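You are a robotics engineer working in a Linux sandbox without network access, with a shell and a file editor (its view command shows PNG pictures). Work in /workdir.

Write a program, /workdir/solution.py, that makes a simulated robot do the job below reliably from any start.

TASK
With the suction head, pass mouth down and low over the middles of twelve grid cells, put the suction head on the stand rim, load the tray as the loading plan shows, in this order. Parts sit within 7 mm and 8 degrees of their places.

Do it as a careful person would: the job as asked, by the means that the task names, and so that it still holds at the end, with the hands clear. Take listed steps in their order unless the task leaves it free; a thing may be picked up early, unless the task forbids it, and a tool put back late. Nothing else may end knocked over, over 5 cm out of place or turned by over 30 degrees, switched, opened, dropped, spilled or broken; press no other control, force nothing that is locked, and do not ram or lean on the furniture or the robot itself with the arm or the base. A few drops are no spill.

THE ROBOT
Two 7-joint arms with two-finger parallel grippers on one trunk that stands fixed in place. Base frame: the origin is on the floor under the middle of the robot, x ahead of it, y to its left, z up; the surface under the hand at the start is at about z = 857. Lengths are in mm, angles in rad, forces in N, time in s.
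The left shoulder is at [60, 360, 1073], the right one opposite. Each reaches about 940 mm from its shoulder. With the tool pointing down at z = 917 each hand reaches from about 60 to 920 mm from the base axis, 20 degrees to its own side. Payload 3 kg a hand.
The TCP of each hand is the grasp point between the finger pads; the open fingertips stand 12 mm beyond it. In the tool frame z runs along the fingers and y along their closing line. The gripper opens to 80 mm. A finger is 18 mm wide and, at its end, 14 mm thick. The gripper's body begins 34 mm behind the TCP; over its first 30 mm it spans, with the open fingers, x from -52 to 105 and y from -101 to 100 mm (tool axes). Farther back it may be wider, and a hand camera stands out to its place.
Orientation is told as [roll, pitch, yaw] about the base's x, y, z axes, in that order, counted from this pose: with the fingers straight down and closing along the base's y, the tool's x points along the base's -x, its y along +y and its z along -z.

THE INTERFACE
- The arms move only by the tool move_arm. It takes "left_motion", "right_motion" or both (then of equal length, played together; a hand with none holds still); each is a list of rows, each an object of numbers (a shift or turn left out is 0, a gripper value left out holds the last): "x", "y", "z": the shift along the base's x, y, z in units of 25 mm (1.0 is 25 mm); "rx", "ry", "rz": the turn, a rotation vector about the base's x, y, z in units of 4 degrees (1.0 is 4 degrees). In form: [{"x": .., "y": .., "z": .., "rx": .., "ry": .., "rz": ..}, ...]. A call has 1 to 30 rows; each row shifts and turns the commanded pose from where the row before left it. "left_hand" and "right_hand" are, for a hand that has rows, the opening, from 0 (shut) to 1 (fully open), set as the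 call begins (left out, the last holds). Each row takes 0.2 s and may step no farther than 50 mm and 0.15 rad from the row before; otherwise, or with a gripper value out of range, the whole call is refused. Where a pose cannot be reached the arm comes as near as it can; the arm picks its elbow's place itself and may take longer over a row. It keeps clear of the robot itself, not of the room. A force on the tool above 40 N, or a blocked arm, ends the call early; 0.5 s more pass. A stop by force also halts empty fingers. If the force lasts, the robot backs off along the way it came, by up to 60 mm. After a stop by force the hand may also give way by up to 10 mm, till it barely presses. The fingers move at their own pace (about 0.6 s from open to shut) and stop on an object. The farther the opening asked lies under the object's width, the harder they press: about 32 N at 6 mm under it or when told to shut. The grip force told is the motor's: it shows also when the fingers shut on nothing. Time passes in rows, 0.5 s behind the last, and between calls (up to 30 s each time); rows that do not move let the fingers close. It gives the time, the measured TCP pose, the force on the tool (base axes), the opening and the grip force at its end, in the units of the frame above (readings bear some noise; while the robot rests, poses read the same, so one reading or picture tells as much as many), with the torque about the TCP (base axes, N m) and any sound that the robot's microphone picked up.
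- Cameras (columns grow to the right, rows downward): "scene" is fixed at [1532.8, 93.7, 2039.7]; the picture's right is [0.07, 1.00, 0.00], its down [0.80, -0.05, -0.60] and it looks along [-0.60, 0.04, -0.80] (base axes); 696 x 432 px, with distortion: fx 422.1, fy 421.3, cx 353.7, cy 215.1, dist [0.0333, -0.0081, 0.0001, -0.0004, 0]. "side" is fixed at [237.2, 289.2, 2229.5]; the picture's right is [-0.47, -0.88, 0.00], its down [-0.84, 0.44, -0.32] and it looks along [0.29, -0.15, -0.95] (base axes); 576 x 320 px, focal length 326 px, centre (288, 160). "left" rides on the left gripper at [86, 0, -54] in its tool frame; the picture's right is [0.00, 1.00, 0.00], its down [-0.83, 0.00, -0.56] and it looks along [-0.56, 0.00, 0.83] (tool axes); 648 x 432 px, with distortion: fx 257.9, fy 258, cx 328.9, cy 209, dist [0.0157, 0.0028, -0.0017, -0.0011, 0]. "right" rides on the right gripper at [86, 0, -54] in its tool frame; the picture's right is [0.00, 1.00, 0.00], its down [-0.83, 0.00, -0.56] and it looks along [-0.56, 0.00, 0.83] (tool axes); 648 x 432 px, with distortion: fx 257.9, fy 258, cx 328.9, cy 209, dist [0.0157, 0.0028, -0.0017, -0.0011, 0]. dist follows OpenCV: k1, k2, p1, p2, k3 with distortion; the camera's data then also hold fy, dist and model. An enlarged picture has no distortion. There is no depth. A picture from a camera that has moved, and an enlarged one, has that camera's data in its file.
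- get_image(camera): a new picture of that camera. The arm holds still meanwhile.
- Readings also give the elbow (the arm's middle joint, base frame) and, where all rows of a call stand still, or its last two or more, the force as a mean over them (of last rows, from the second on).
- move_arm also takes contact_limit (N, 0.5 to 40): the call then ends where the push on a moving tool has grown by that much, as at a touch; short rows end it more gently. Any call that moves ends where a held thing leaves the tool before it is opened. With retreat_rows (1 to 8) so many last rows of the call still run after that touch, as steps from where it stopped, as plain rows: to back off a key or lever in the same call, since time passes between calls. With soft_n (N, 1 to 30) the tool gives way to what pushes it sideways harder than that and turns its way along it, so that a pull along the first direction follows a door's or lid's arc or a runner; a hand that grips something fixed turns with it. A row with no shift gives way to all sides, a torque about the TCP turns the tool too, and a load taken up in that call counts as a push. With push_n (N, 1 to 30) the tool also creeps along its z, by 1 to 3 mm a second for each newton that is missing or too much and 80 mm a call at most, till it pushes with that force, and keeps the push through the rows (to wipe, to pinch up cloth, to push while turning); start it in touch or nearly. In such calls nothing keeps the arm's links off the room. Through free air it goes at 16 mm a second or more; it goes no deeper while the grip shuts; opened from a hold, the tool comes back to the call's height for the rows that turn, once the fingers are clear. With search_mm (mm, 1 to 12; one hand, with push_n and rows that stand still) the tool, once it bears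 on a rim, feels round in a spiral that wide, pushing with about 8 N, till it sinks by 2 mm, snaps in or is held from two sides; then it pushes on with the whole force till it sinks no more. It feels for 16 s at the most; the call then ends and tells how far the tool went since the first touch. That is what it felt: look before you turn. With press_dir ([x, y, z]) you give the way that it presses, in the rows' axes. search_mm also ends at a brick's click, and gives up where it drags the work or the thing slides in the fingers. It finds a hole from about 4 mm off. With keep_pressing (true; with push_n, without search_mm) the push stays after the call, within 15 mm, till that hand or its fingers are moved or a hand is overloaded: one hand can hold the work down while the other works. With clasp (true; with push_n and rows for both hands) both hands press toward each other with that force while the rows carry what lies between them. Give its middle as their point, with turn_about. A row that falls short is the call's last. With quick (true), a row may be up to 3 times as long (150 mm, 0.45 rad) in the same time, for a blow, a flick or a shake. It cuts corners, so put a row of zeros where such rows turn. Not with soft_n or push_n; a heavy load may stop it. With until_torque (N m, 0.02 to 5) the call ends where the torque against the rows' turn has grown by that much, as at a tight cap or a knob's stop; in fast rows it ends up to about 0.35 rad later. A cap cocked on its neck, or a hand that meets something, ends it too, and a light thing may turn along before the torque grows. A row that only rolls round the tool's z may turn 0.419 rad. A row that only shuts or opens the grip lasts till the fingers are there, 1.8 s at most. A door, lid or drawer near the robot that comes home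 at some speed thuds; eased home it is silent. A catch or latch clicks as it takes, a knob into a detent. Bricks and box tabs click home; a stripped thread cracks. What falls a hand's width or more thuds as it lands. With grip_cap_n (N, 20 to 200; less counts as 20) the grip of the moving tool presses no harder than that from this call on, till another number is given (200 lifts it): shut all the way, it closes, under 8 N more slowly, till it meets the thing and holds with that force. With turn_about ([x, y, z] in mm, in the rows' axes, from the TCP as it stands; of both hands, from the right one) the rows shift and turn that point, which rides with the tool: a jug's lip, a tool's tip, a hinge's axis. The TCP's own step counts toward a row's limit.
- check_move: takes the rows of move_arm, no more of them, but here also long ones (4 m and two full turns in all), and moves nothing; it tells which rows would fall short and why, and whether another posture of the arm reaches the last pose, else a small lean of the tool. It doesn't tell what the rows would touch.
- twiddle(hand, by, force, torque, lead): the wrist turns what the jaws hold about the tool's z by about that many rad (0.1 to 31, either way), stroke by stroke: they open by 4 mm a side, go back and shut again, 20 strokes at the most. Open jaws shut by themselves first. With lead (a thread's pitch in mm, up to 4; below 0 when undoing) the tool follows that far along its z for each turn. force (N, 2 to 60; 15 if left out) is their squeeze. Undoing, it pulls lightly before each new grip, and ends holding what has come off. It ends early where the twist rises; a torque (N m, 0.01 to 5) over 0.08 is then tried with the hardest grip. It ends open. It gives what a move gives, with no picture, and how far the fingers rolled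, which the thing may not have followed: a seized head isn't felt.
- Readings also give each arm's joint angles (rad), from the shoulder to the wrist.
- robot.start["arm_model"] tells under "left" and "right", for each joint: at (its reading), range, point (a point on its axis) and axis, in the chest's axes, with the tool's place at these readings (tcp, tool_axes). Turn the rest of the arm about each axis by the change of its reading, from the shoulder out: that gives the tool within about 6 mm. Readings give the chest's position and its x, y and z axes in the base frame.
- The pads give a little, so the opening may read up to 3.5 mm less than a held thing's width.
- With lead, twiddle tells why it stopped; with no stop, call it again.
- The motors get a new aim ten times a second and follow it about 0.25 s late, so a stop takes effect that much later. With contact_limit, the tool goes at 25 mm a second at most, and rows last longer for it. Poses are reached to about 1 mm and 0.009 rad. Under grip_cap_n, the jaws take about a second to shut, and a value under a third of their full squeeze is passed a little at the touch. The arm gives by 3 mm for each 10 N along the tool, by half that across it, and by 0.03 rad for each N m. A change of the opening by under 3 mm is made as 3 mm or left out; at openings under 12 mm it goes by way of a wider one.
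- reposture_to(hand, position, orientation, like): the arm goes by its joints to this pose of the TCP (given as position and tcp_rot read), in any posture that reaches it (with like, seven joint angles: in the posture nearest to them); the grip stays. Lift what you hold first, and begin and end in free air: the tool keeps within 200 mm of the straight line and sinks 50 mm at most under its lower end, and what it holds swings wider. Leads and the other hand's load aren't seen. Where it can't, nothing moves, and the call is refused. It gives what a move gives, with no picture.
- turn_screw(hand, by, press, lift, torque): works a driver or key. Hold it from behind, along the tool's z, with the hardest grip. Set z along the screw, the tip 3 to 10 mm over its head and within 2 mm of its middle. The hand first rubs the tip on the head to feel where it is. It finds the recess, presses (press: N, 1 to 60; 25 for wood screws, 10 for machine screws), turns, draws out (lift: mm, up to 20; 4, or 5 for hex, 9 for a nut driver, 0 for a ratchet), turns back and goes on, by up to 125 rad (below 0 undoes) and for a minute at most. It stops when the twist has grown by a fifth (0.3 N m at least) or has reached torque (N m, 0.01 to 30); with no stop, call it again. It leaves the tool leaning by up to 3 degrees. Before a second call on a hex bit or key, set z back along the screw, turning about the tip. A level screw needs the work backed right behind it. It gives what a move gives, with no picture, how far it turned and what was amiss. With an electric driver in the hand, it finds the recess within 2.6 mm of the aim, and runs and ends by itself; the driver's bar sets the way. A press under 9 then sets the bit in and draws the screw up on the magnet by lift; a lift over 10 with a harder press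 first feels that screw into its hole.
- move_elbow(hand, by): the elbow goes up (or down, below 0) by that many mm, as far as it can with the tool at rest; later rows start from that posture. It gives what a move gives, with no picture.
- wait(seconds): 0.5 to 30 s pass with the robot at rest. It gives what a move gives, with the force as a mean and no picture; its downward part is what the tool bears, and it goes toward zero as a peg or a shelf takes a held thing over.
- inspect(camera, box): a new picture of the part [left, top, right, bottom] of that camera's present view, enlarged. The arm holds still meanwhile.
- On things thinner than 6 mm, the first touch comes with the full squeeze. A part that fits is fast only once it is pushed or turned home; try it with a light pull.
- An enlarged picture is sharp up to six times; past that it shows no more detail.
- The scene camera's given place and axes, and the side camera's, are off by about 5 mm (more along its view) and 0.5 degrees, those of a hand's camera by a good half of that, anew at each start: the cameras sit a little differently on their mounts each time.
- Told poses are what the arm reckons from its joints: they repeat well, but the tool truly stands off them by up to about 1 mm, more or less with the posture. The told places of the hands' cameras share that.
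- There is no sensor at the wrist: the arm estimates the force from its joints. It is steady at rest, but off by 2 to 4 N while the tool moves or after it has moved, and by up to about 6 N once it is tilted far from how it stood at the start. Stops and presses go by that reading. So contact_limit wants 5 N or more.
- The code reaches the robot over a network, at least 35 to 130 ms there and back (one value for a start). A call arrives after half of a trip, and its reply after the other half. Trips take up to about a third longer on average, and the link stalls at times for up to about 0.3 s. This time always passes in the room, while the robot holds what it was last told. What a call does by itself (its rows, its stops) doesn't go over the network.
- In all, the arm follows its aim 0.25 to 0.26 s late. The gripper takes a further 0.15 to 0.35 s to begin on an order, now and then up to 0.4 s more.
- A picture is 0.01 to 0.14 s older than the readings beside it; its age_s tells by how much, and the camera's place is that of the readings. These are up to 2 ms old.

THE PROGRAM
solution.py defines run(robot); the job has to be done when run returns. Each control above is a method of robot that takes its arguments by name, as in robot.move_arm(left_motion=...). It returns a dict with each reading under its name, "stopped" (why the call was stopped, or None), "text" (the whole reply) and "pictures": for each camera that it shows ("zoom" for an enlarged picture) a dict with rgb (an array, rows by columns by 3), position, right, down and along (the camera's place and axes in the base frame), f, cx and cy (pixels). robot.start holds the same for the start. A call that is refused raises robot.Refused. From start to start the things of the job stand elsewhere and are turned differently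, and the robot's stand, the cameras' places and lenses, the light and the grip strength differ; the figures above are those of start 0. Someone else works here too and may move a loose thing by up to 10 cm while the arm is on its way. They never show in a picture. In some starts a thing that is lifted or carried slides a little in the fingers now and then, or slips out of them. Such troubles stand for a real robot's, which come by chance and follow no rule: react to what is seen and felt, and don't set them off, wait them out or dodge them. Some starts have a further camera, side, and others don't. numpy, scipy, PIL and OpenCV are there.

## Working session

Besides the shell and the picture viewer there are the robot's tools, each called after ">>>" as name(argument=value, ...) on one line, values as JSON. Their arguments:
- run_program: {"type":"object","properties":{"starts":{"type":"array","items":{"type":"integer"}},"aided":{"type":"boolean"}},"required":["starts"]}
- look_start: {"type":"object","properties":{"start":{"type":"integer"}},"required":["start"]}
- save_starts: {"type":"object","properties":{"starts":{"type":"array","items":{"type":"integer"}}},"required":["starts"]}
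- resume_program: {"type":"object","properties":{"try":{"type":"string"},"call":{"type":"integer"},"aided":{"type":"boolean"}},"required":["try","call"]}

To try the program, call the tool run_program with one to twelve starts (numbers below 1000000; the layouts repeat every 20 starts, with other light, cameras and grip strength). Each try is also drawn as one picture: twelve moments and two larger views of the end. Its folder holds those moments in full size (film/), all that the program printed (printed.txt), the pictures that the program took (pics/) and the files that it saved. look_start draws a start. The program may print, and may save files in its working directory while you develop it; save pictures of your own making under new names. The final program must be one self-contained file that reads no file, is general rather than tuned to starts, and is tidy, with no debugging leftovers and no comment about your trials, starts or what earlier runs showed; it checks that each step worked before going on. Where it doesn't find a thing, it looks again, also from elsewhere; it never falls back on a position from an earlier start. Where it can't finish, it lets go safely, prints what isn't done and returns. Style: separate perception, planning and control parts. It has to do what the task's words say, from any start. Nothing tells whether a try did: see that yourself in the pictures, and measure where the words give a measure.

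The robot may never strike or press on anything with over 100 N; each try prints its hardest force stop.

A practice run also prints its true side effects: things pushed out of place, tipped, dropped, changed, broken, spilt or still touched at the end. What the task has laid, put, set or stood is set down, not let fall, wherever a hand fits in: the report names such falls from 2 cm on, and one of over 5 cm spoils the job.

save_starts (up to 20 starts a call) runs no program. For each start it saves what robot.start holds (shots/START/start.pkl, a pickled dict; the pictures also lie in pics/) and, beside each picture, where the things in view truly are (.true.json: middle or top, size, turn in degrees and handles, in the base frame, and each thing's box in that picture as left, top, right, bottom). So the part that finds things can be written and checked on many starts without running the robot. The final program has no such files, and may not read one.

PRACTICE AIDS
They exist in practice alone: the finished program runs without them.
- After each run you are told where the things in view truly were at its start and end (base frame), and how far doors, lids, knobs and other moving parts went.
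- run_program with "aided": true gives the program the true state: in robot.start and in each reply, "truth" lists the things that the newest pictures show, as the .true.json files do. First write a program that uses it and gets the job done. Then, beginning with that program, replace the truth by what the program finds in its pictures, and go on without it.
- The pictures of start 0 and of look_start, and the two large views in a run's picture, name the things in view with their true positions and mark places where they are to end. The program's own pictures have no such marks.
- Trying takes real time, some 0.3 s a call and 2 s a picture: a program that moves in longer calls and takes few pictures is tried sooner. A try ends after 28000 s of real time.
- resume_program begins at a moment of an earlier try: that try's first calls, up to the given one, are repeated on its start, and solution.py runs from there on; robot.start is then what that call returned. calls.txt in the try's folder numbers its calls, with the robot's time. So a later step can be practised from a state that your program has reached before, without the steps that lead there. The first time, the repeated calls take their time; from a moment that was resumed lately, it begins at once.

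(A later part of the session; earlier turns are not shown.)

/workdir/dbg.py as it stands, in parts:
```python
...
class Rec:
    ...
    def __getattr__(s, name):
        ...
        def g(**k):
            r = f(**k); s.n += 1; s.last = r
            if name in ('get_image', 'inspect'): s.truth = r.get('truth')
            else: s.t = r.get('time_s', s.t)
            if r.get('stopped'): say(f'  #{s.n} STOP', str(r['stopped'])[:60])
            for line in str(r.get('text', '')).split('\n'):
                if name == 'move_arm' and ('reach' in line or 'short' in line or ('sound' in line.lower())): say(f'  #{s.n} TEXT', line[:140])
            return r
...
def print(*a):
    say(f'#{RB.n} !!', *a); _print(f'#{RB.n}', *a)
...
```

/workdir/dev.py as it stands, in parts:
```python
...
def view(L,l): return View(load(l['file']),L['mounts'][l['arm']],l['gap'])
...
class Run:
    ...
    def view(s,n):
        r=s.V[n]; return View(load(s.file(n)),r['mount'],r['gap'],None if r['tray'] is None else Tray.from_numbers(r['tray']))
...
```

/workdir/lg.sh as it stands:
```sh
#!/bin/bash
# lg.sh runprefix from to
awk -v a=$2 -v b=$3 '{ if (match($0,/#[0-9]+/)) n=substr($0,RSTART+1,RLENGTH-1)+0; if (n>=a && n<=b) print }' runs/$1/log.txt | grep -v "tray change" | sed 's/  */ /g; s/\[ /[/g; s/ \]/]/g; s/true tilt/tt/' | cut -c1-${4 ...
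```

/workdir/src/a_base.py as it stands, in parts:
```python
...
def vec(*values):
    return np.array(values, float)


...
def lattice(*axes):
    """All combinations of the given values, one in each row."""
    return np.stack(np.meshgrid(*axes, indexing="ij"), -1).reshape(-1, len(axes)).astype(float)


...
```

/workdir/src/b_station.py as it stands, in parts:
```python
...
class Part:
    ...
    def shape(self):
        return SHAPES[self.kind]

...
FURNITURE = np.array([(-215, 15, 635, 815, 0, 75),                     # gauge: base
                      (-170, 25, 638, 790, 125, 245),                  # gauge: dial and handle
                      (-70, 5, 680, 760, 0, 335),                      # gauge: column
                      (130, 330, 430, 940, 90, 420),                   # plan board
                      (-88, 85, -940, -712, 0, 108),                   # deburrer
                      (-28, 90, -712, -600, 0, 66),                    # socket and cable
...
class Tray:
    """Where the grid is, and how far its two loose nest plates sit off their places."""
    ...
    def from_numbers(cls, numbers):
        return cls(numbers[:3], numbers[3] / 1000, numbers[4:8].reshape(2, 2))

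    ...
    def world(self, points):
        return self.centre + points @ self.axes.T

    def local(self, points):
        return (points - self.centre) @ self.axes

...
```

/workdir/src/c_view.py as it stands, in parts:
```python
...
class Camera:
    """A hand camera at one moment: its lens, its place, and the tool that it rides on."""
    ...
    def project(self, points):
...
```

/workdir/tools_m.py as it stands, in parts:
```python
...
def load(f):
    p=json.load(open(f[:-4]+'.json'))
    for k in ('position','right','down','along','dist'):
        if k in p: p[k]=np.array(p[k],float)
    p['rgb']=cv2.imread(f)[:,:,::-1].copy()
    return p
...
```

>>> run_program(starts=[4,0,10,18], aided=true)

```text
start 4: the program ran to its end; ended at 989 s after 436 calls; force stops 0; side effects: none; picture: runs/016_start4/film.png
truly, at the start (base frame, mm): suction head middle [793.0, -19.0, 870.0], turned 171.0 degrees; steel cell grid middle [802.0, 151.0, 817.0], turned -90.0 degrees; stand rim top [850.0, -122.0, 860.0], turned -90.0 degrees; aluminium blank middle [471.0, 625.0, 903.0], turned 101.0 degrees; aluminium blank middle [814.0, 681.0, 900.0], turned 53.0 degrees; aluminium blank middle [717.0, 480.0, 900.0], turned -121.0 degrees; aluminium blank middle [837.0, 578.0, 900.0], turned -128.0 degrees; aluminium blank middle [462.0, 503.0, 903.0], turned -162.0 degrees; aluminium blank middle [670.0, 707.0, 900.0], turned -99.0 degrees; brass blank middle [586.0, 490.0, 900.0], turned 151.0 degrees; brass blank middle [787.0, 493.0, 900.0], turned 90.0 degrees; machined bush middle [348.0, -479.0, 899.0], turned -46.0 degrees; machined bush middle [563.0, -497.0, 902.0], turned -96.0 degrees; machined bush middle [444.0, -516.0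, 899.0], turned -132.0 degrees; square cover plate middle [522.0, -235.0, 871.0], turned -89.0 degrees; vent button middle [795.0, 13.0, 866.0], slid to -0.0 (shut 0.0, open 3.0)
truly, at the end (base frame, mm): suction head middle [800.0, -22.0, 862.0], turned -166.0 degrees; steel cell grid middle [802.0, 152.0, 817.0], turned -90.0 degrees; stand rim top [850.0, -122.0, 860.0], turned -90.0 degrees; aluminium blank middle [471.0, 625.0, 903.0], turned 101.0 degrees; aluminium blank middle [814.0, 681.0, 900.0], turned 53.0 degrees; aluminium blank middle [717.0, 480.0, 900.0], turned -121.0 degrees; aluminium blank middle [837.0, 578.0, 900.0], turned -128.0 degrees; aluminium blank middle [462.0, 503.0, 903.0], turned -162.0 degrees; aluminium blank middle [670.0, 707.0, 900.0], turned -99.0 degrees; brass blank middle [586.0, 490.0, 900.0], turned 151.0 degrees; brass blank middle [787.0, 493.0, 900.0], turned 90.0 degrees; machined bush middle [348.0, -479.0, 899.0], turned -46.0 degrees; machined bush middle [563.0, -497.0, 902.0], turned -96.0 degrees; machined bush middle [444.0, -516.0, 899.0], turned -132.0 degrees; square cover plate middle [484.0, 624.0, 871.0], turned -89.0 degrees; square cover plate middle [466.0, 512.0, 871.0], turned -59.0 degrees
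truly, parts that move: vent button slides from 0 (shut) to 3 (open) mm: -0 at the start, -0 to -0 on the way, -0 at the end; gauge carriage slides from 0 (shut) to 85 (open) mm: 0 at the start, 0 to 0 on the way, 0 at the end; gauge power key slides from 0 (shut) to 2 (open) mm: -0 at the start, -0 to -0 on the way, -0 at the end; abrasive disc turns from 0 (shut) to 360 (open) degrees: 0 at the start, 0 to 0 on the way, 0 at the end; sliding carrier plate slides from 0 (shut) to 240 (open) mm: 0 at the start, 0 to 0 on the way, 0 at the end
#82 no clear way for the suction head
#93 no clear way for the suction head
#104 no clear way for the suction head
#115 no clear way for the suction head
#126 no clear way for the suction head
#137 no clear way for the suction head
#148 no clear way for the suction head
#159 no clear way for the suction head
#170 no clear way for the suction head
#181 no clear way for the suction head
#192 no clear way for the suction head
#203 no clear way for the suction head
#214 no clear way for the suction head
#225 no clear way for the suction head
#236 no clear way for the suction head
#245 the suction head is not where it was
#267 no clear way for the suction head
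#278 no clear way for the suction head
#289 no clear way for the suction head
#300 no clear way for the suction head
#311 no clear way for the suction head
#322 no clear way for the suction head
#333 no clear way for the suction head
#344 no clear way for the suction head
#355 no clear way for the suction head
#366 no clear way for the suction head
#377 no clear way for the suction head
#388 no clear way for the suction head
#399 no clear way for the suction head
#410 no clear way for the suction head
#421 no clear way for the suction head
#432 no clear way for the suction head
#436 not done: passing the suction head over 12 cells; putting the suction head on the rim; brass blank in row 1, column 2; aluminium blank in row 1, column 3; aluminium blank in row 1, column 4; brass blank in row 2, column 2; aluminium blank in row 2, column 3; aluminium blank in row 2, column 4; aluminium blank in row 3, column 3; aluminium blank in row 3, column 4; bush in row 4, column 3; bush in row 4, column 4; bush in row 5, column 4

start 0: the simulator could not run this start; take another

start 10: the program ran to its end; ended at 830 s after 364 calls; force stops 0; side effects: none; picture: runs/016_start10/film.png
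truly, at the start (base frame, mm): suction head middle [792.0, -110.0, 890.0], turned -70.0 degrees; steel cell grid middle [802.0, 152.0, 817.0], turned -90.0 degrees; stand rim top [850.0, -122.0, 860.0], turned -90.0 degrees; aluminium blank middle [631.0, 707.0, 900.0], turned -118.0 degrees; aluminium blank middle [537.0, 526.0, 902.0], turned 148.0 degrees; aluminium blank middle [525.0, 620.0, 902.0], turned -87.0 degrees; aluminium blank middle [829.0, 531.0, 900.0], turned 19.0 degrees; aluminium blank middle [737.0, 562.0, 903.0], turned -90.0 degrees; aluminium blank middle [828.0, 611.0, 900.0], turned -146.0 degrees; brass blank middle [845.0, 675.0, 900.0], turned 5.0 degrees; brass blank middle [657.0, 490.0, 900.0], turned 128.0 degrees; machined bush middle [470.0, -543.0, 899.0], turned 144.0 degrees; machined bush middle [379.0, -541.0, 899.0], turned -16.0 degrees; machined bush middle [614.0, -526.0, 902.0], turned -84.0 degrees; square cover plate middle [496.0, 526.0, 871.0], turned -86.0 degrees; square cover plate middle [522.0, -235.0, 871.0], turned -89.0 degrees
truly, at the end (base frame, mm): suction head middle [850.0, -123.0, 890.0], turned -57.0 degrees; steel cell grid middle [802.0, 152.0, 817.0], turned -90.0 degrees; stand rim top [850.0, -122.0, 860.0], turned -90.0 degrees; aluminium blank middle [635.0, 119.0, 825.0], turned -179.0 degrees; aluminium blank middle [704.0, 55.0, 825.0], turned 115.0 degrees; aluminium blank middle [636.0, 55.0, 825.0], turned -127.0 degrees; aluminium blank middle [772.0, 53.0, 825.0], turned -79.0 degrees; aluminium blank middle [772.0, 119.0, 825.0], turned -142.0 degrees; aluminium blank middle [704.0, 120.0, 825.0], turned -148.0 degrees; brass blank middle [636.0, 181.0, 825.0], turned 18.0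 degrees; brass blank middle [703.0, 183.0, 825.0], turned 169.0 degrees; machined bush middle [833.0, 54.0, 824.0], turned -83.0 degrees; machined bush middle [833.0, 118.0, 824.0], turned 149.0 degrees; machined bush middle [900.0, 54.0, 824.0], turned -26.0 degrees; square cover plate middle [484.0, 658.0, 871.0], turned -91.0 degrees; square cover plate middle [496.0, 526.0, 871.0], turned -86.0 degrees
truly, parts that move: vent button slides from 0 (shut) to 3 (open) mm: -0 at the start, -0 to -0 on the way, -0 at the end; sliding carrier plate slides from 0 (shut) to 240 (open) mm: 0 at the start, 0 to 0 on the way, 0 at the end; gauge carriage slides from 0 (shut) to 85 (open) mm: 0 at the start, 0 to 0 on the way, 0 at the end; gauge power key slides from 0 (shut) to 2 (open) mm: -0 at the start, -0 to -0 on the way, -0 at the end; gauge plunger slides from 0 (shut) to 25 (open) mm: -0 at the start, -0 to -0 on the way, -0 at the end; abrasive disc turns from 0 (shut) to 360 (open) degrees: 0 at the start, 0 to 0 on the way, 0 at the end
#65 the suction head slipped out
#364 done

start 18: the program ran to its end; ended at 905 s after 408 calls; force stops 0; side effects: none; picture: runs/016_start18/film.png
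truly, at the start (base frame, mm): suction head middle [693.0, -468.0, 890.0], turned 178.0 degrees; steel cell grid middle [802.0, -198.0, 817.0], turned -90.0 degrees; stand rim top [850.0, -472.0, 860.0], turned -90.0 degrees; aluminium blank middle [542.0, 215.0, 902.0], turned -51.0 degrees; aluminium blank middle [798.0, 245.0, 900.0], turned 115.0 degrees; aluminium blank middle [862.0, 453.0, 900.0], turned 58.0 degrees; aluminium blank middle [861.0, 372.0, 900.0], turned 129.0 degrees; aluminium blank middle [806.0, 161.0, 900.0], turned 178.0 degrees; aluminium blank middle [747.0, 362.0, 900.0], turned -148.0 degrees; brass blank middle [890.0, 240.0, 900.0], turned -125.0 degrees; brass blank middle [537.0, 382.0, 900.0], turned 126.0 degrees; machined bush middle [533.0, -923.0, 902.0], turned -90.0 degrees; machined bush middle [500.0, -806.0, 899.0], turned -110.0 degrees; machined bush middle [418.0, -878.0, 899.0], turned 54.0 degrees; gauge power key middle [674.0, 520.0, 1021.0], slid to -0.0 (shut 0.0, open 2.0); marker pen middle [530.0, 600.0, 879.0], turned -98.0 degrees
truly, at the end (base frame, mm): suction head middle [851.0, -474.0, 890.0], turned 179.0 degrees; steel cell grid middle [802.0, -197.0, 817.0], turned -90.0 degrees; stand rim top [850.0, -472.0, 860.0], turned -90.0 degrees; aluminium blank middle [703.0, -295.0, 825.0], turned -114.0 degrees; aluminium blank middle [772.0, -231.0, 825.0], turned 62.0 degrees; aluminium blank middle [862.0, 453.0, 900.0], turned 58.0 degrees; aluminium blank middle [636.0, -228.0, 825.0], turned 75.0 degrees; aluminium blank middle [771.0, -295.0, 825.0], turned 114.0 degrees; aluminium blank middle [636.0, -293.0, 825.0], turned 105.0 degrees; brass blank middle [703.0, -168.0, 825.0], turned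 -168.0 degrees; brass blank middle [636.0, -165.0, 825.0], turned 7.0 degrees; machined bush middle [833.0, -296.0, 824.0], turned -35.0 degrees; machined bush middle [901.0, -296.0, 824.0], turned -61.0 degrees; machined bush middle [833.0, -231.0, 824.0], turned 119.0 degrees; press lever middle [714.0, 686.0, 1143.0], turned to -0.0 degrees (shut 0.0, open 70.0); marker pen middle [530.0, 600.0, 879.0], turned -98.0 degrees
truly, parts that move: gauge power key slides from 0 (shut) to 2 (open) mm: -0 at the start, -0 to -0 on the way, -0 at the end; vent button slides from 0 (shut) to 3 (open) mm: -0 at the start, -0 to -0 on the way, -0 at the end; sliding carrier plate slides from 0 (shut) to 240 (open) mm: 0 at the start, 0 to 0 on the way, 0 at the end; gauge carriage slides from 0 (shut) to 85 (open) mm: 0 at the start, 0 to 0 on the way, 0 at the end; gauge plunger slides from 0 (shut) to 25 (open) mm: -0 at the start, -0 to -0 on the way, -0 at the end; press lever turns from 0 (shut) to 70 (open) degrees: -0 at the start, -0 to -0 on the way, -0 at the end; parts scale tare button slides from 0 (shut) to 2 (open) mm: -0 at the start, -0 to -0 on the way, -0 at the end; abrasive disc turns from 0 (shut) to 360 (open) degrees: 0 at the start, 0 to 0 on the way, 0 at the end
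#249 the aluminium blank is not where it was
#351 no hand gets a good grip on the aluminium blank
#369 no hand gets a good grip on the aluminium blank
#369 no hand gets a good grip on the aluminium blank
#369 no hand gets a good grip on the aluminium blank
#369 no hand gets a good grip on the aluminium blank
#369 no hand gets a good grip on the aluminium blank
#369 no hand gets a good grip on the aluminium blank
#369 no hand gets a good grip on the aluminium blank
#369 no hand gets a good grip on the aluminium blank
#408 not done: aluminium blank in row 2, column 3
```

```bash
cd /workdir; ./lg.sh 016_start4 52 84 190; echo; ./lg.sh 016_start18 235 262 170;  ./lg.sh 016_start18 350 408 170 | cut -c1-150 | grep -v "good grip"; grep -A1 untwist runs/016_start1[08]/log.txt | cut -d/ -f3- | sed 's/  */ /g' | cut -c1-90 | head -24
```

```text
#53 find sucti [-270 130 -330 -110] lean 0.00: 
#53 find sucti [-270 130 -330 -110] lean 1.57: sucti top[793.4 10.1 865.] lean 95 s0.32
#53 find sucti [-270 130 -330 -110] lean 0.50: 
#53 find sucti [-270 130 -330 -110] lean 1.00: 
 #57 remeasure sucti top[793.6 10.7 863.9] lean 97 s0.28 err[-0.5 -0.1 -2.7] tt 97
 #57 EXAMINE sucti top[793.6 10.7 863.9] lean 97 s0.28 err[-0.5 -0.1 -2.7] tt 97
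#69 find sucti [-380 240 -440 0] lean 0.00: 
#69 find sucti [-380 240 -440 0] lean 1.57: sucti top[793.3 10.1 865.2] lean 95 s0.32
#69 find sucti [-380 240 -440 0] lean 0.50: 
#69 find sucti [-380 240 -440 0] lean 1.00: 
 #73 remeasure sucti top[793.4 10. 865.8] lean 95 s0.35 err[-0.7 -0.9 -1.7] tt 97
 #73 EXAMINE sucti top[793.4 10. 865.8] lean 95 s0.35 err[-0.7 -0.9 -1.7] tt 97
#73 t240 PICK left sucti top[793.4 10. 865.8] lean 95 tilt -0.55 swing 2.0 hold 1.10 cost 5.3
 #77 review sucti top[794.6 9. 865.9] lean 96 err[0.4 -1.9 -1.2] tt 97
 #79 review sucti top[794.4 9.3 865.9] lean 96 err[0.2 -1.6 -0.9] tt 97
 #82 hold 1.13 side 0.0 top[5.8 0.1 -3.3] s0.46 gap 55.2 foot[-9.1 -198.3 52.1] lean 96 q3 -0.4 err[-0.3 -1.2 -0.6] tt 97
#82 !! no clear way for the suction head
 #82 SET at [415.9 19.9 868.3] tilt 1.13
 #83 STOP stopped in row 2 (left hand): the force on the tool changed 

 #235 hold 0.51 side -2.5 top[1.3 -0.3 -2.1] s0.54 gap 34.6 foot[-148.9 -100.3 12.3] lean 3 q3 0.3 err[0.3 0.4 -0.3] tt 3
 #238 hold 0.51 side -2.5 top[1.5 -0.2 -2.1] s0.49 gap 34.6 foot[-98.6 -95. -41.1] lean 2 q3 0.1 err[0.7 0.4 0.5] tt 2
 #242 released off[-0.6 0.4 -0.1] lean 1 err[0.6 1.4 -0.4] tt 0
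#242 t542 PICK left alumi top[746.9 362.1 929.5] lean 0 tilt 0.90 swing 1.1 hold 0.90 cost 2.4
 #246 review alumi top[746.8 361.5 929.4] lean 0 err[-0.2 -0.4 -0.6] tt 0
 #248 refind failed alumi top[860.7 372.1 929.3] lean 0 s0.20
#249 !! the aluminium blank is not where it was
#258 find alumi [-66. 184. 447. 697.] lean 0.00: alumi top[860.9 371.9 929.6] lean 0 s0.57
#258 t575 PICK left brass top[888.9 240.6 930.2] lean 0 tilt 0.90 swing 0.2 hold 0.90 cost 5.1
 #261 review brass top[889.2 240.6 930.1] lean 0 err[-0.7 0.6 0.1] tt 0
 #351 released off[-1. -0.2 -0.] lean 1 err[0.4 -0.6 0.6] tt 0
#351 t777 PICK left alumi top[746.7 361.7 929.] lean 0 tilt 0.80 swing 1.0 hold 0.80 cost 2.8
 #354 review alumi top[746.9 361.7 929.] lean 0 err[-0.1 -0.2 -1.] tt 0
 #356 review alumi top[746.7 361.5 928.8] lean 0 err[-0.2 -0.4 -1.2] tt 0
 #359 hold 0.79 side 0.0 top[2.6 0.1 0.4] s0.54 gap 34.3 foot[-59. 560.3 54.4] lean 0 q3 -0.8 err[-0.7 -0. -1.] tt 1
 #359 INSERT (0, 3) seat[-165.7 -95.2 -45.]
 #362 hold 0.78 side 0.0 top[2.7 -0.1 0.7] s0.41 gap 34.3 foot[-198.1 -58.2 26.] lean 0 q3 0.3 err[0.4 -0.4 -1.5] tt 1
 #364 STOP stopped in row 5 (left hand): the arm was blocked (forearm o
 #365 hold 0.79 side 0.0 top[2.7 -0.1 0.3] s0.53 gap 34.3 foot[-165.1 -95.1 -39.3] lean 0 q3 0.4 err[0.1 0.2 -0.7] tt 1
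 #369 released off[0.4 0.3 0.] lean 0 err[-0.1 0.3 0.6] tt 0
 #380 remeasure brass top[636.3 -165. 854.8] lean 0 s0.62 err[0.3 -0. -0.2] tt 0
 #380 remeasure brass top[702.8 -166.8 854.5] lean 0 s0.56 err[-0.2 1.2 -0.5] tt 0
 #380 remeasure alumi top[770.8 -294.3 854.5] lean 0 s0.53 err[-0.2 0.7 -0.5] tt 0
 #380 remeasure alumi top[703.7 -294.4 854.3] lean 0 s0.54 err[0.7 0.6 -0.7] tt 0
 #380 remeasure alumi top[772.6 -230.2 854.4] lean 0 s0.51 err[0.6 0.8 -0.6] tt 0
 #380 remeasure alumi top[636.4 -291.8 854.4] lean 0 s0.51 err[0.4 1.2 -0.6] tt 0
 #380 remeasure bush top[833.6 -295. 851.5] lean 0 s0.50 err[0.6 1. -1.5] tt 0
 #380 remeasure bush top[833.4 -230.1 850.9] lean 0 s0.42 err[0.4 0.9 -2.1] tt 0
 #380 remeasure bush top[901. -294.7 852.1] lean 0 s0.50 err[0. 1.3 -0.9] tt 0
 #380 remeasure sucti top[851.2 -472.5 918.9] lean 0 s0.56 err[0.2 1.5 -1.1] tt 0
 #380 remeasure alumi top[636.4 -226.9 854.2] lean 0 s0.49 err[0.4 1.1 -0.8] tt 0
 #388 remeasure brass top[636.4 -164.8 854.7] lean 0 s0.62 err[0.4 0.2 -0.3] tt 0
 #388 remeasure brass top[703. -166.8 854.5] lean 0 s0.56 err[-0. 1.2 -0.5] tt 0
 #388 remeasure alumi top[770.9 -294.3 854.5] lean 0 s0.52 err[-0.1 0.7 -0.5] tt 0
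 #388 remeasure alumi top[703.8 -294.4 854.4] lean 0 s0.55 err[0.8 0.6 -0.6] tt 0
 #388 remeasure alumi top[772.6 -230.1 854.4] lean 0 s0.52 err[0.6 0.9 -0.6] tt 0
 #388 remeasure alumi top[636.6 -291.8 854.4] lean 0 s0.50 err[0.6 1.2 -0.6] tt 0
 #388 remeasure bush top[833.5 -294.9 851.4] lean 0 s0.50 err[0.5 1.1 -1.6] tt 0
 #388 remeasure bush top[833.4 -229.9 850.9] lean 0 s0.42 err[0.4 1.1 -2.1] tt 0
 #388 remeasure bush top[901.1 -294.6 851.7] lean 0 s0.52 err[0.1 1.4 -1.3] tt 0
 #388 remeasure sucti top[851.4 -473. 918.5] lean 0 s0.54 err[0.4 1. -1.5] tt 0
 #388 remeasure alumi top[636.6 -226.8 854.3] lean 0 s0.51 err[0.6 1.2 -0.7] tt 0
 #396 remeasure brass top[636.3 -164.5 854.7] lean 0 s0.62 err[0.3 0.5 -0.3] tt 0
 #396 remeasure brass top[702.6 -166.6 854.4] lean 0 s0.57 err[-0.4 1.4 -0.6] tt 0
 #396 remeasure alumi top[770.8 -294.2 854.7] lean 0 s0.54 err[-0.2 0.8 -0.3] tt 0
 #396 remeasure alumi top[703.8 -294.2 854.4] lean 0 s0.55 err[0.7 0.8 -0.6] tt 0
 #396 remeasure alumi top[772.5 -230. 854.5] lean 0 s0.53 err[0.5 1. -0.5] tt 0
 #396 remeasure alumi top[636.5 -291.7 854.6] lean 0 s0.51 err[0.5 1.3 -0.4] tt 0
 #396 remeasure bush top[833.6 -294.9 851.6] lean 0 s0.49 err[0.6 1.1 -1.4] tt 0
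 #396 remeasure bush top[833.4 -229.9 851.] lean 0 s0.43 err[0.4 1.1 -2.] tt 0
 #396 remeasure bush top[901.1 -294.6 851.9] lean 0 s0.51 err[0.1 1.4 -1.1] tt 0
 #396 remeasure sucti top[851.4 -472.9 918.5] lean 0 s0.56 err[0.4 1.1 -1.5] tt 0
 #396 remeasure alumi top[636.5 -226.8 854.4] lean 0 s0.49 err[0.5 1.2 -0.6] tt 0
 #400 untwist right from [-0.7 0.1 1. 2. -0.1 0.9 -3.1]
 to [0.1 0.1 0.2 2. -0. 0.9 -3.1] off 0
 #407 remeasure brass top[636.4 -164.8 854.6] lean 0 s0.63 err[0.4 0.2 -0.4] tt 0
 #407 remeasure brass top[703.1 -166.7 854.3] lean 0 s0.58 err[0.1 1.3 -0.7] tt 0
 #407 remeasure alumi top[771. -294.4 854.3] lean 0 s0.54 err[-0. 0.6 -0.7] tt 0
 #407 remeasure alumi top[703.8 -294.4 854.2] lean 0 s0.54 err[0.8 0.6 -0.8] tt 0
 #407 remeasure alumi top[772.7 -230.2 854.2] lean 0 s0.53 err[0.7 0.8 -0.8] tt 0
 #407 remeasure alumi top[636.4 -291.8 854.1] lean 0 s0.51 err[0.4 1.2 -0.9] tt 0
 #407 remeasure bush top[833.7 -295. 851.2] lean 0 s0.49 err[0.7 1. -1.8] tt 0
 #407 remeasure bush top[833.5 -230. 850.7] lean 0 s0.40 err[0.5 1. -2.3] tt 0
 #407 remeasure bush top[901.4 -294.6 851.5] lean 0 s0.52 err[0.4 1.4 -1.5] tt 0
 #407 remeasure sucti top[851.5 -472.5 919.4] lean 0 s0.55 err[0.5 1.5 -0.6] tt 0
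 #407 remeasure alumi top[636.4 -226.9 854.1] lean 0 s0.51 err[0.4 1.1 -0.9] tt 0
#408 !! not done: aluminium blank in row 2, column 3
end t905 calls 408 cpu 197
log.txt: #55 untwist right from [ 1.3 0.3 -1. 1.8 0.1 1. -2.5]
log.txt- to [ 0.5 0.2 -0.1 1.8 -0.1 1. -2.3] off 0
--
log.txt: #77 untwist right from [ 1.2 0.3 -0.8 1.7 0.1 1. -2.5]
log.txt- to [ 0.5 0.2 -0.1 1.7 -0.1 1.1 -2.4] off 1
--
log.txt: #218 untwist left from [-1.6 0.4 1.5 2. -0.5 1. -2.8]
log.txt- to [-0.4 0. 0.3 2. -0. 0.9 -3.1] off 1
--
log.txt: #274 untwist left from [-1.6 0.5 1.6 2. -0.6 1.1 -2.7]
log.txt- to [-0.5 0. 0.3 2. -0. 0.9 -3.1] off 0
--
log.txt: #312 untwist left from [ 1.6 -0.7 -1.5 1.9 -0.8 1.2 -2.6]
log.txt- to [-0.2 0. 0. 2. -0. 0.9 -3.1] off 0
--
log.txt: #10 untwist left from [-2. -0.6 2.1 1.4 0.6 1.6 0.5]
log.txt- to [0.1 0.4 0.3 1.5 0.1 1.5 0.8] off 0
--
log.txt: #27 untwist left from [ 1.4 0.4 -1.1 1.7 0.2 1.1 -2.2]
log.txt- to [ 0.6 0.2 -0.1 1.7 -0.2 1.1 -2. ] off 0
--
log.txt: #206 untwist right from [ 2.8 -0.6 -2. 1.6 -0.6 1.2 -2.8]
log.txt- to [ 0.3 0.3 0.3 1.6 -0.1 1. -3.1] off 0
--
```

```bash
cd /workdir; sed -n 363,365p runs/016_start18/calls.txt; sed -i "s/str(r\['stopped'\])\[:60\]/str(r['stopped'])[:130]/" dbg.py; cat > t28.py <<'E'
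from dev import *
R=Run('016_start18'); ims=[]
print([ (n,np.round(R.V[n]['q'],1).tolist(),np.round(R.V[n]['elbow']).tolist()) for n in (362,365)])
tray=Tray.from_numbers(R.V[258]['tray'])
ns=[n for n in R.V if 250<n<=258 or 9<n<26]
for n in ns:
    v=R.view(n); print(n,tray.local(v.origin),end=' ')
for n in [n for n in ns if 250<n][:4]:
    v=R.view(n); im=v.rgb[:,:,::-1].astype(np.uint8).copy()
    for b in FURNITURE[:4]:
        C=lattice(b[0:2],b[2:4],b[4:6])
        for i in range(8):
            for j in (1,2,4):
                if not i&j:
                    for u in v.project(tray.world(np.linspace(C[i],C[i|j],60))):
                        if abs(u).max()<2000: cv2.circle(im,tuple(u.astype(int)),0,(0,0,255),-1)
    ims.append(im)
cv2.imwrite('v/a.png',cv2.resize(np.vstack([np.hstack(ims[:2]),np.hstack(ims[2:])]),None,fx=1.2,fy=1.2,interpolation=cv2.INTER_CUBIC))
E
python t28.py
```

```text
363 806.0 s move_arm
364 809.6 s move_arm
365 809.6 s get_image
[(362, [0.5, 0.9, 0.3, 1.5, -1.0, 0.1, -2.4], [297.0, 189.0, 1219.0]), (365, [0.6, 1.2, 0.4, 1.1, -0.9, 0.2, -2.5], [315.0, 163.0, 1123.0])]
13 [-213.6  387.7  308.5] 14 [-213.6  387.6  308.5] 17 [-346.1  393.   313.9] 19 [-345.7  596.9  314.4] 21 [-157.   598.2  314.7] 23 [-154.9  394.3  314. ] 25 [ 33.6 393.5 314.9] 252 [ -3.9 510.4 313.3] 254 [ -4.2 632.9 313.1] 256 [ 72.7 631.4 313.2] 258 [ 70.6 513.5 313.3] 
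```

View /workdir/v/a.png

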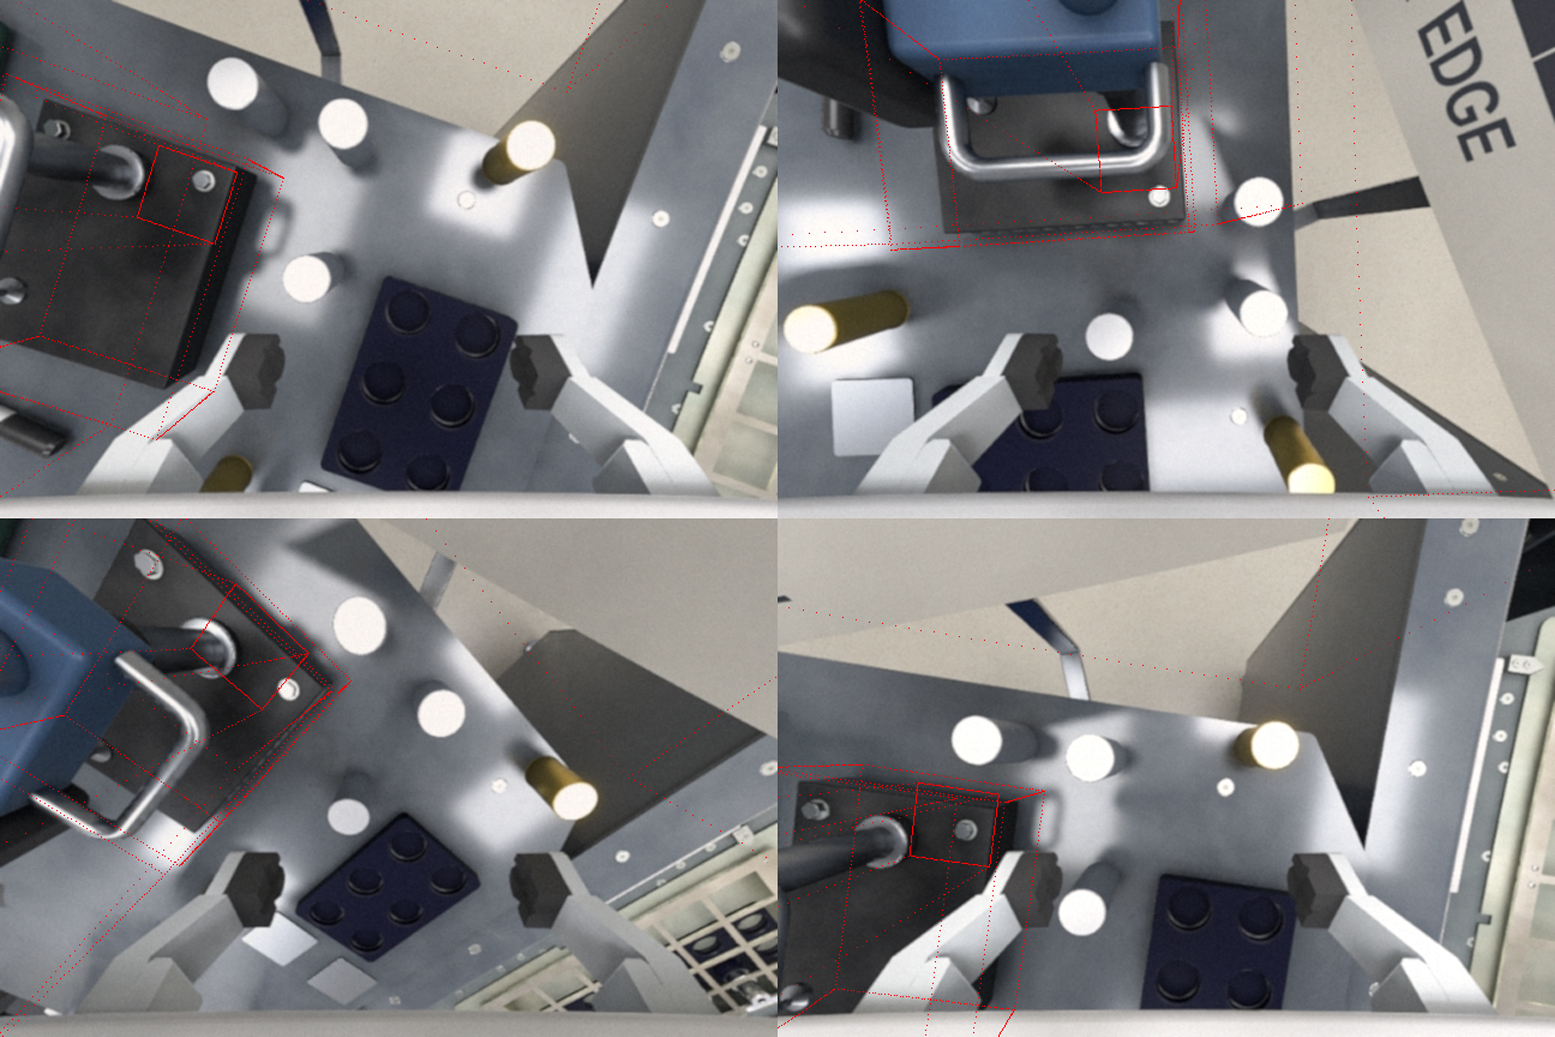

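```bash
cd /workdir; cat > t29.py <<'E'
from dev import *
R=Run('016_start18'); R2=Run('016_start10')
def overlay(v,tray,boxes,scale=1):
    im=cv2.resize(v.rgb[:,:,::-1].astype(np.uint8),None,fx=scale,fy=scale,interpolation=cv2.INTER_CUBIC)
    for b in boxes:
        C=lattice(b[0:2],b[2:4],b[4:6])
        for i in range(8):
            for j in (1,2,4):
                if not i&j:
                    for u in (v.project(tray.world(np.linspace(C[i],C[i|j],40)))+.5)*scale:
                        if abs(u).max()<4000: cv2.circle(im,tuple(u.astype(int)),0,(0,0,255),-1)
    return im
if __name__=='__main__':
    ims=[]
    for r,n in ((R,13),(R2,10),(R,25),(R,21)):
        v=r.view(n); ims.append(overlay(v,v.tray,[],1.25))
    cv2.imwrite('v/a.png',np.vstack([np.hstack(ims[:2]),np.hstack(ims[2:])]))
E
python t29.py
```

```text
(no output)
```

View /workdir/v/a.png

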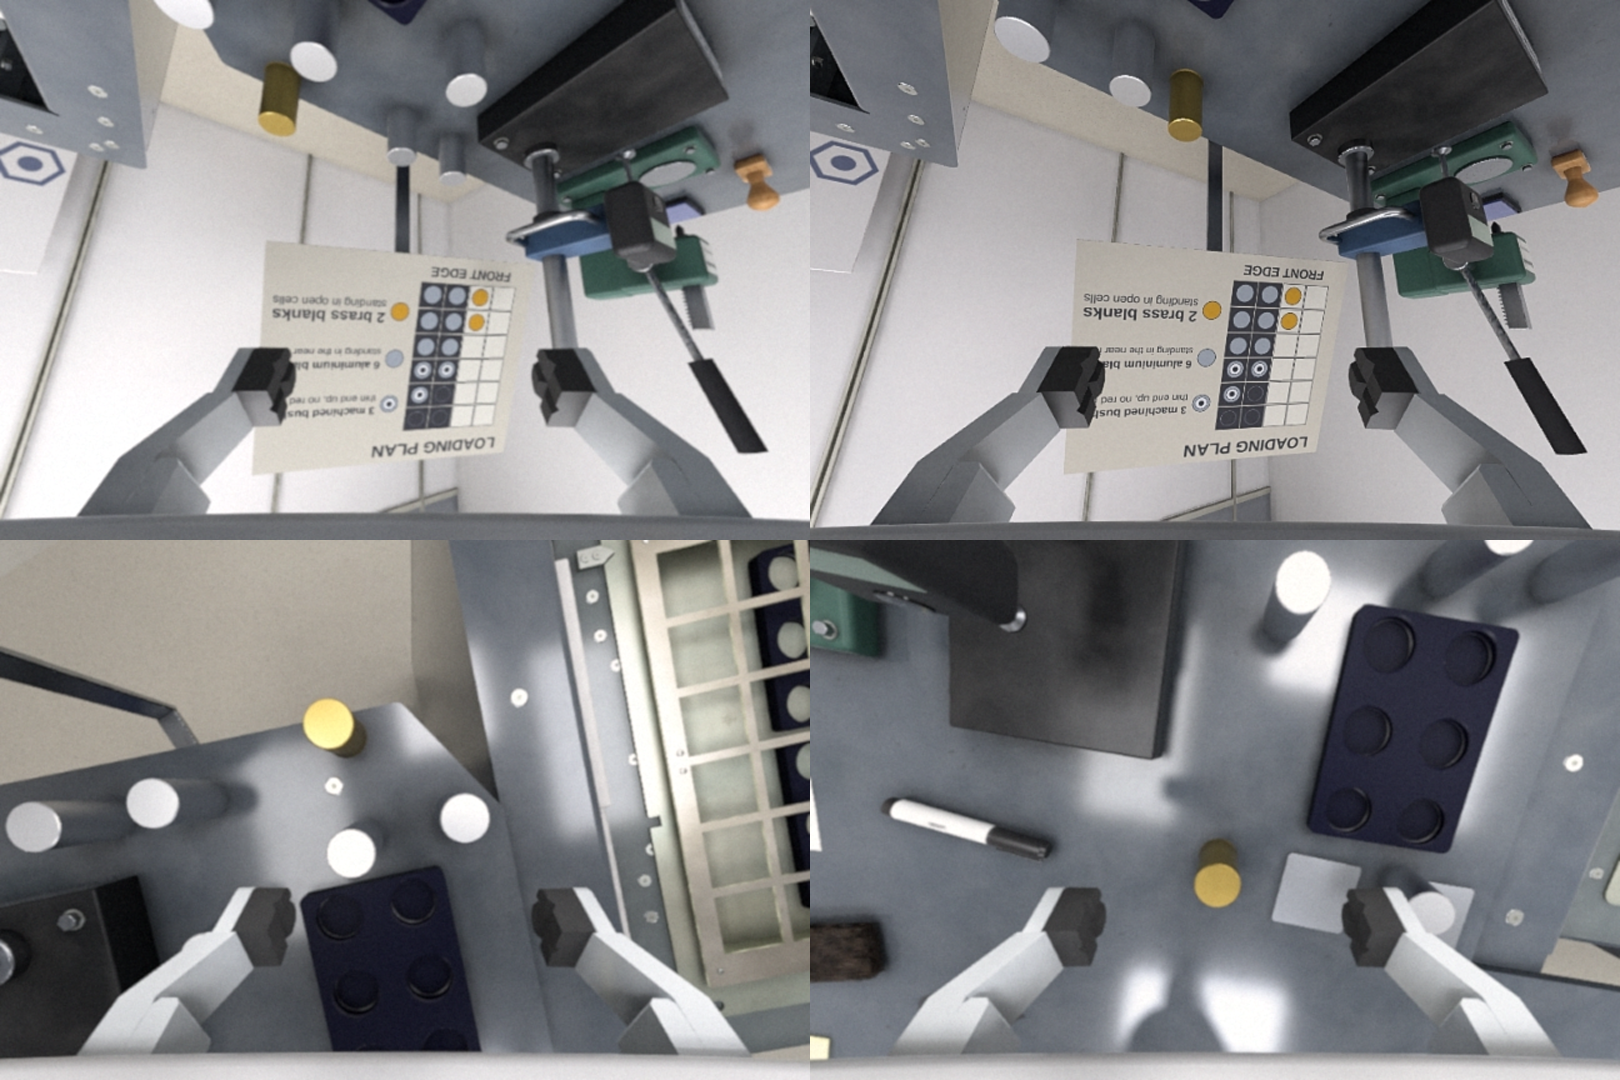

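```bash
cd /workdir; cat > t30.py <<'E'
from t29 import *
ims=[]
tray=Tray(vec(802,-198,840),0,np.zeros((2,2)))
for name in ('scene','side'):
  for s in (18,38):
    fs=glob.glob(f'shots/{s}/pics/*{name}.png')+glob.glob(f'runs/*start{s}/pics/000_{name}.png')
    if fs:
        pic=load(fs[0]); c=Camera(pic,np.zeros(6)); u=c.project(tray.world(vec(60,690,200))); o=np.round(u-(90,70)).astype(int); o=np.maximum(o,0)
        im=pic['rgb'][o[1]:o[1]+140,o[0]:o[0]+180,::-1]; im=cv2.resize(im,None,fx=4,fy=4,interpolation=cv2.INTER_CUBIC); print(fs[0],o,im.shape)
        ims.append(cv2.copyMakeBorder(im,0,560-im.shape[0],0,720-im.shape[1],0)); break
cv2.imwrite('v/a.png',np.hstack(ims))
E
python t30.py
```

```text
shots/18/pics/000_scene.png [514 106] (560, 720, 3)
shots/18/pics/000_side.png [  0 144] (560, 720, 3)
```

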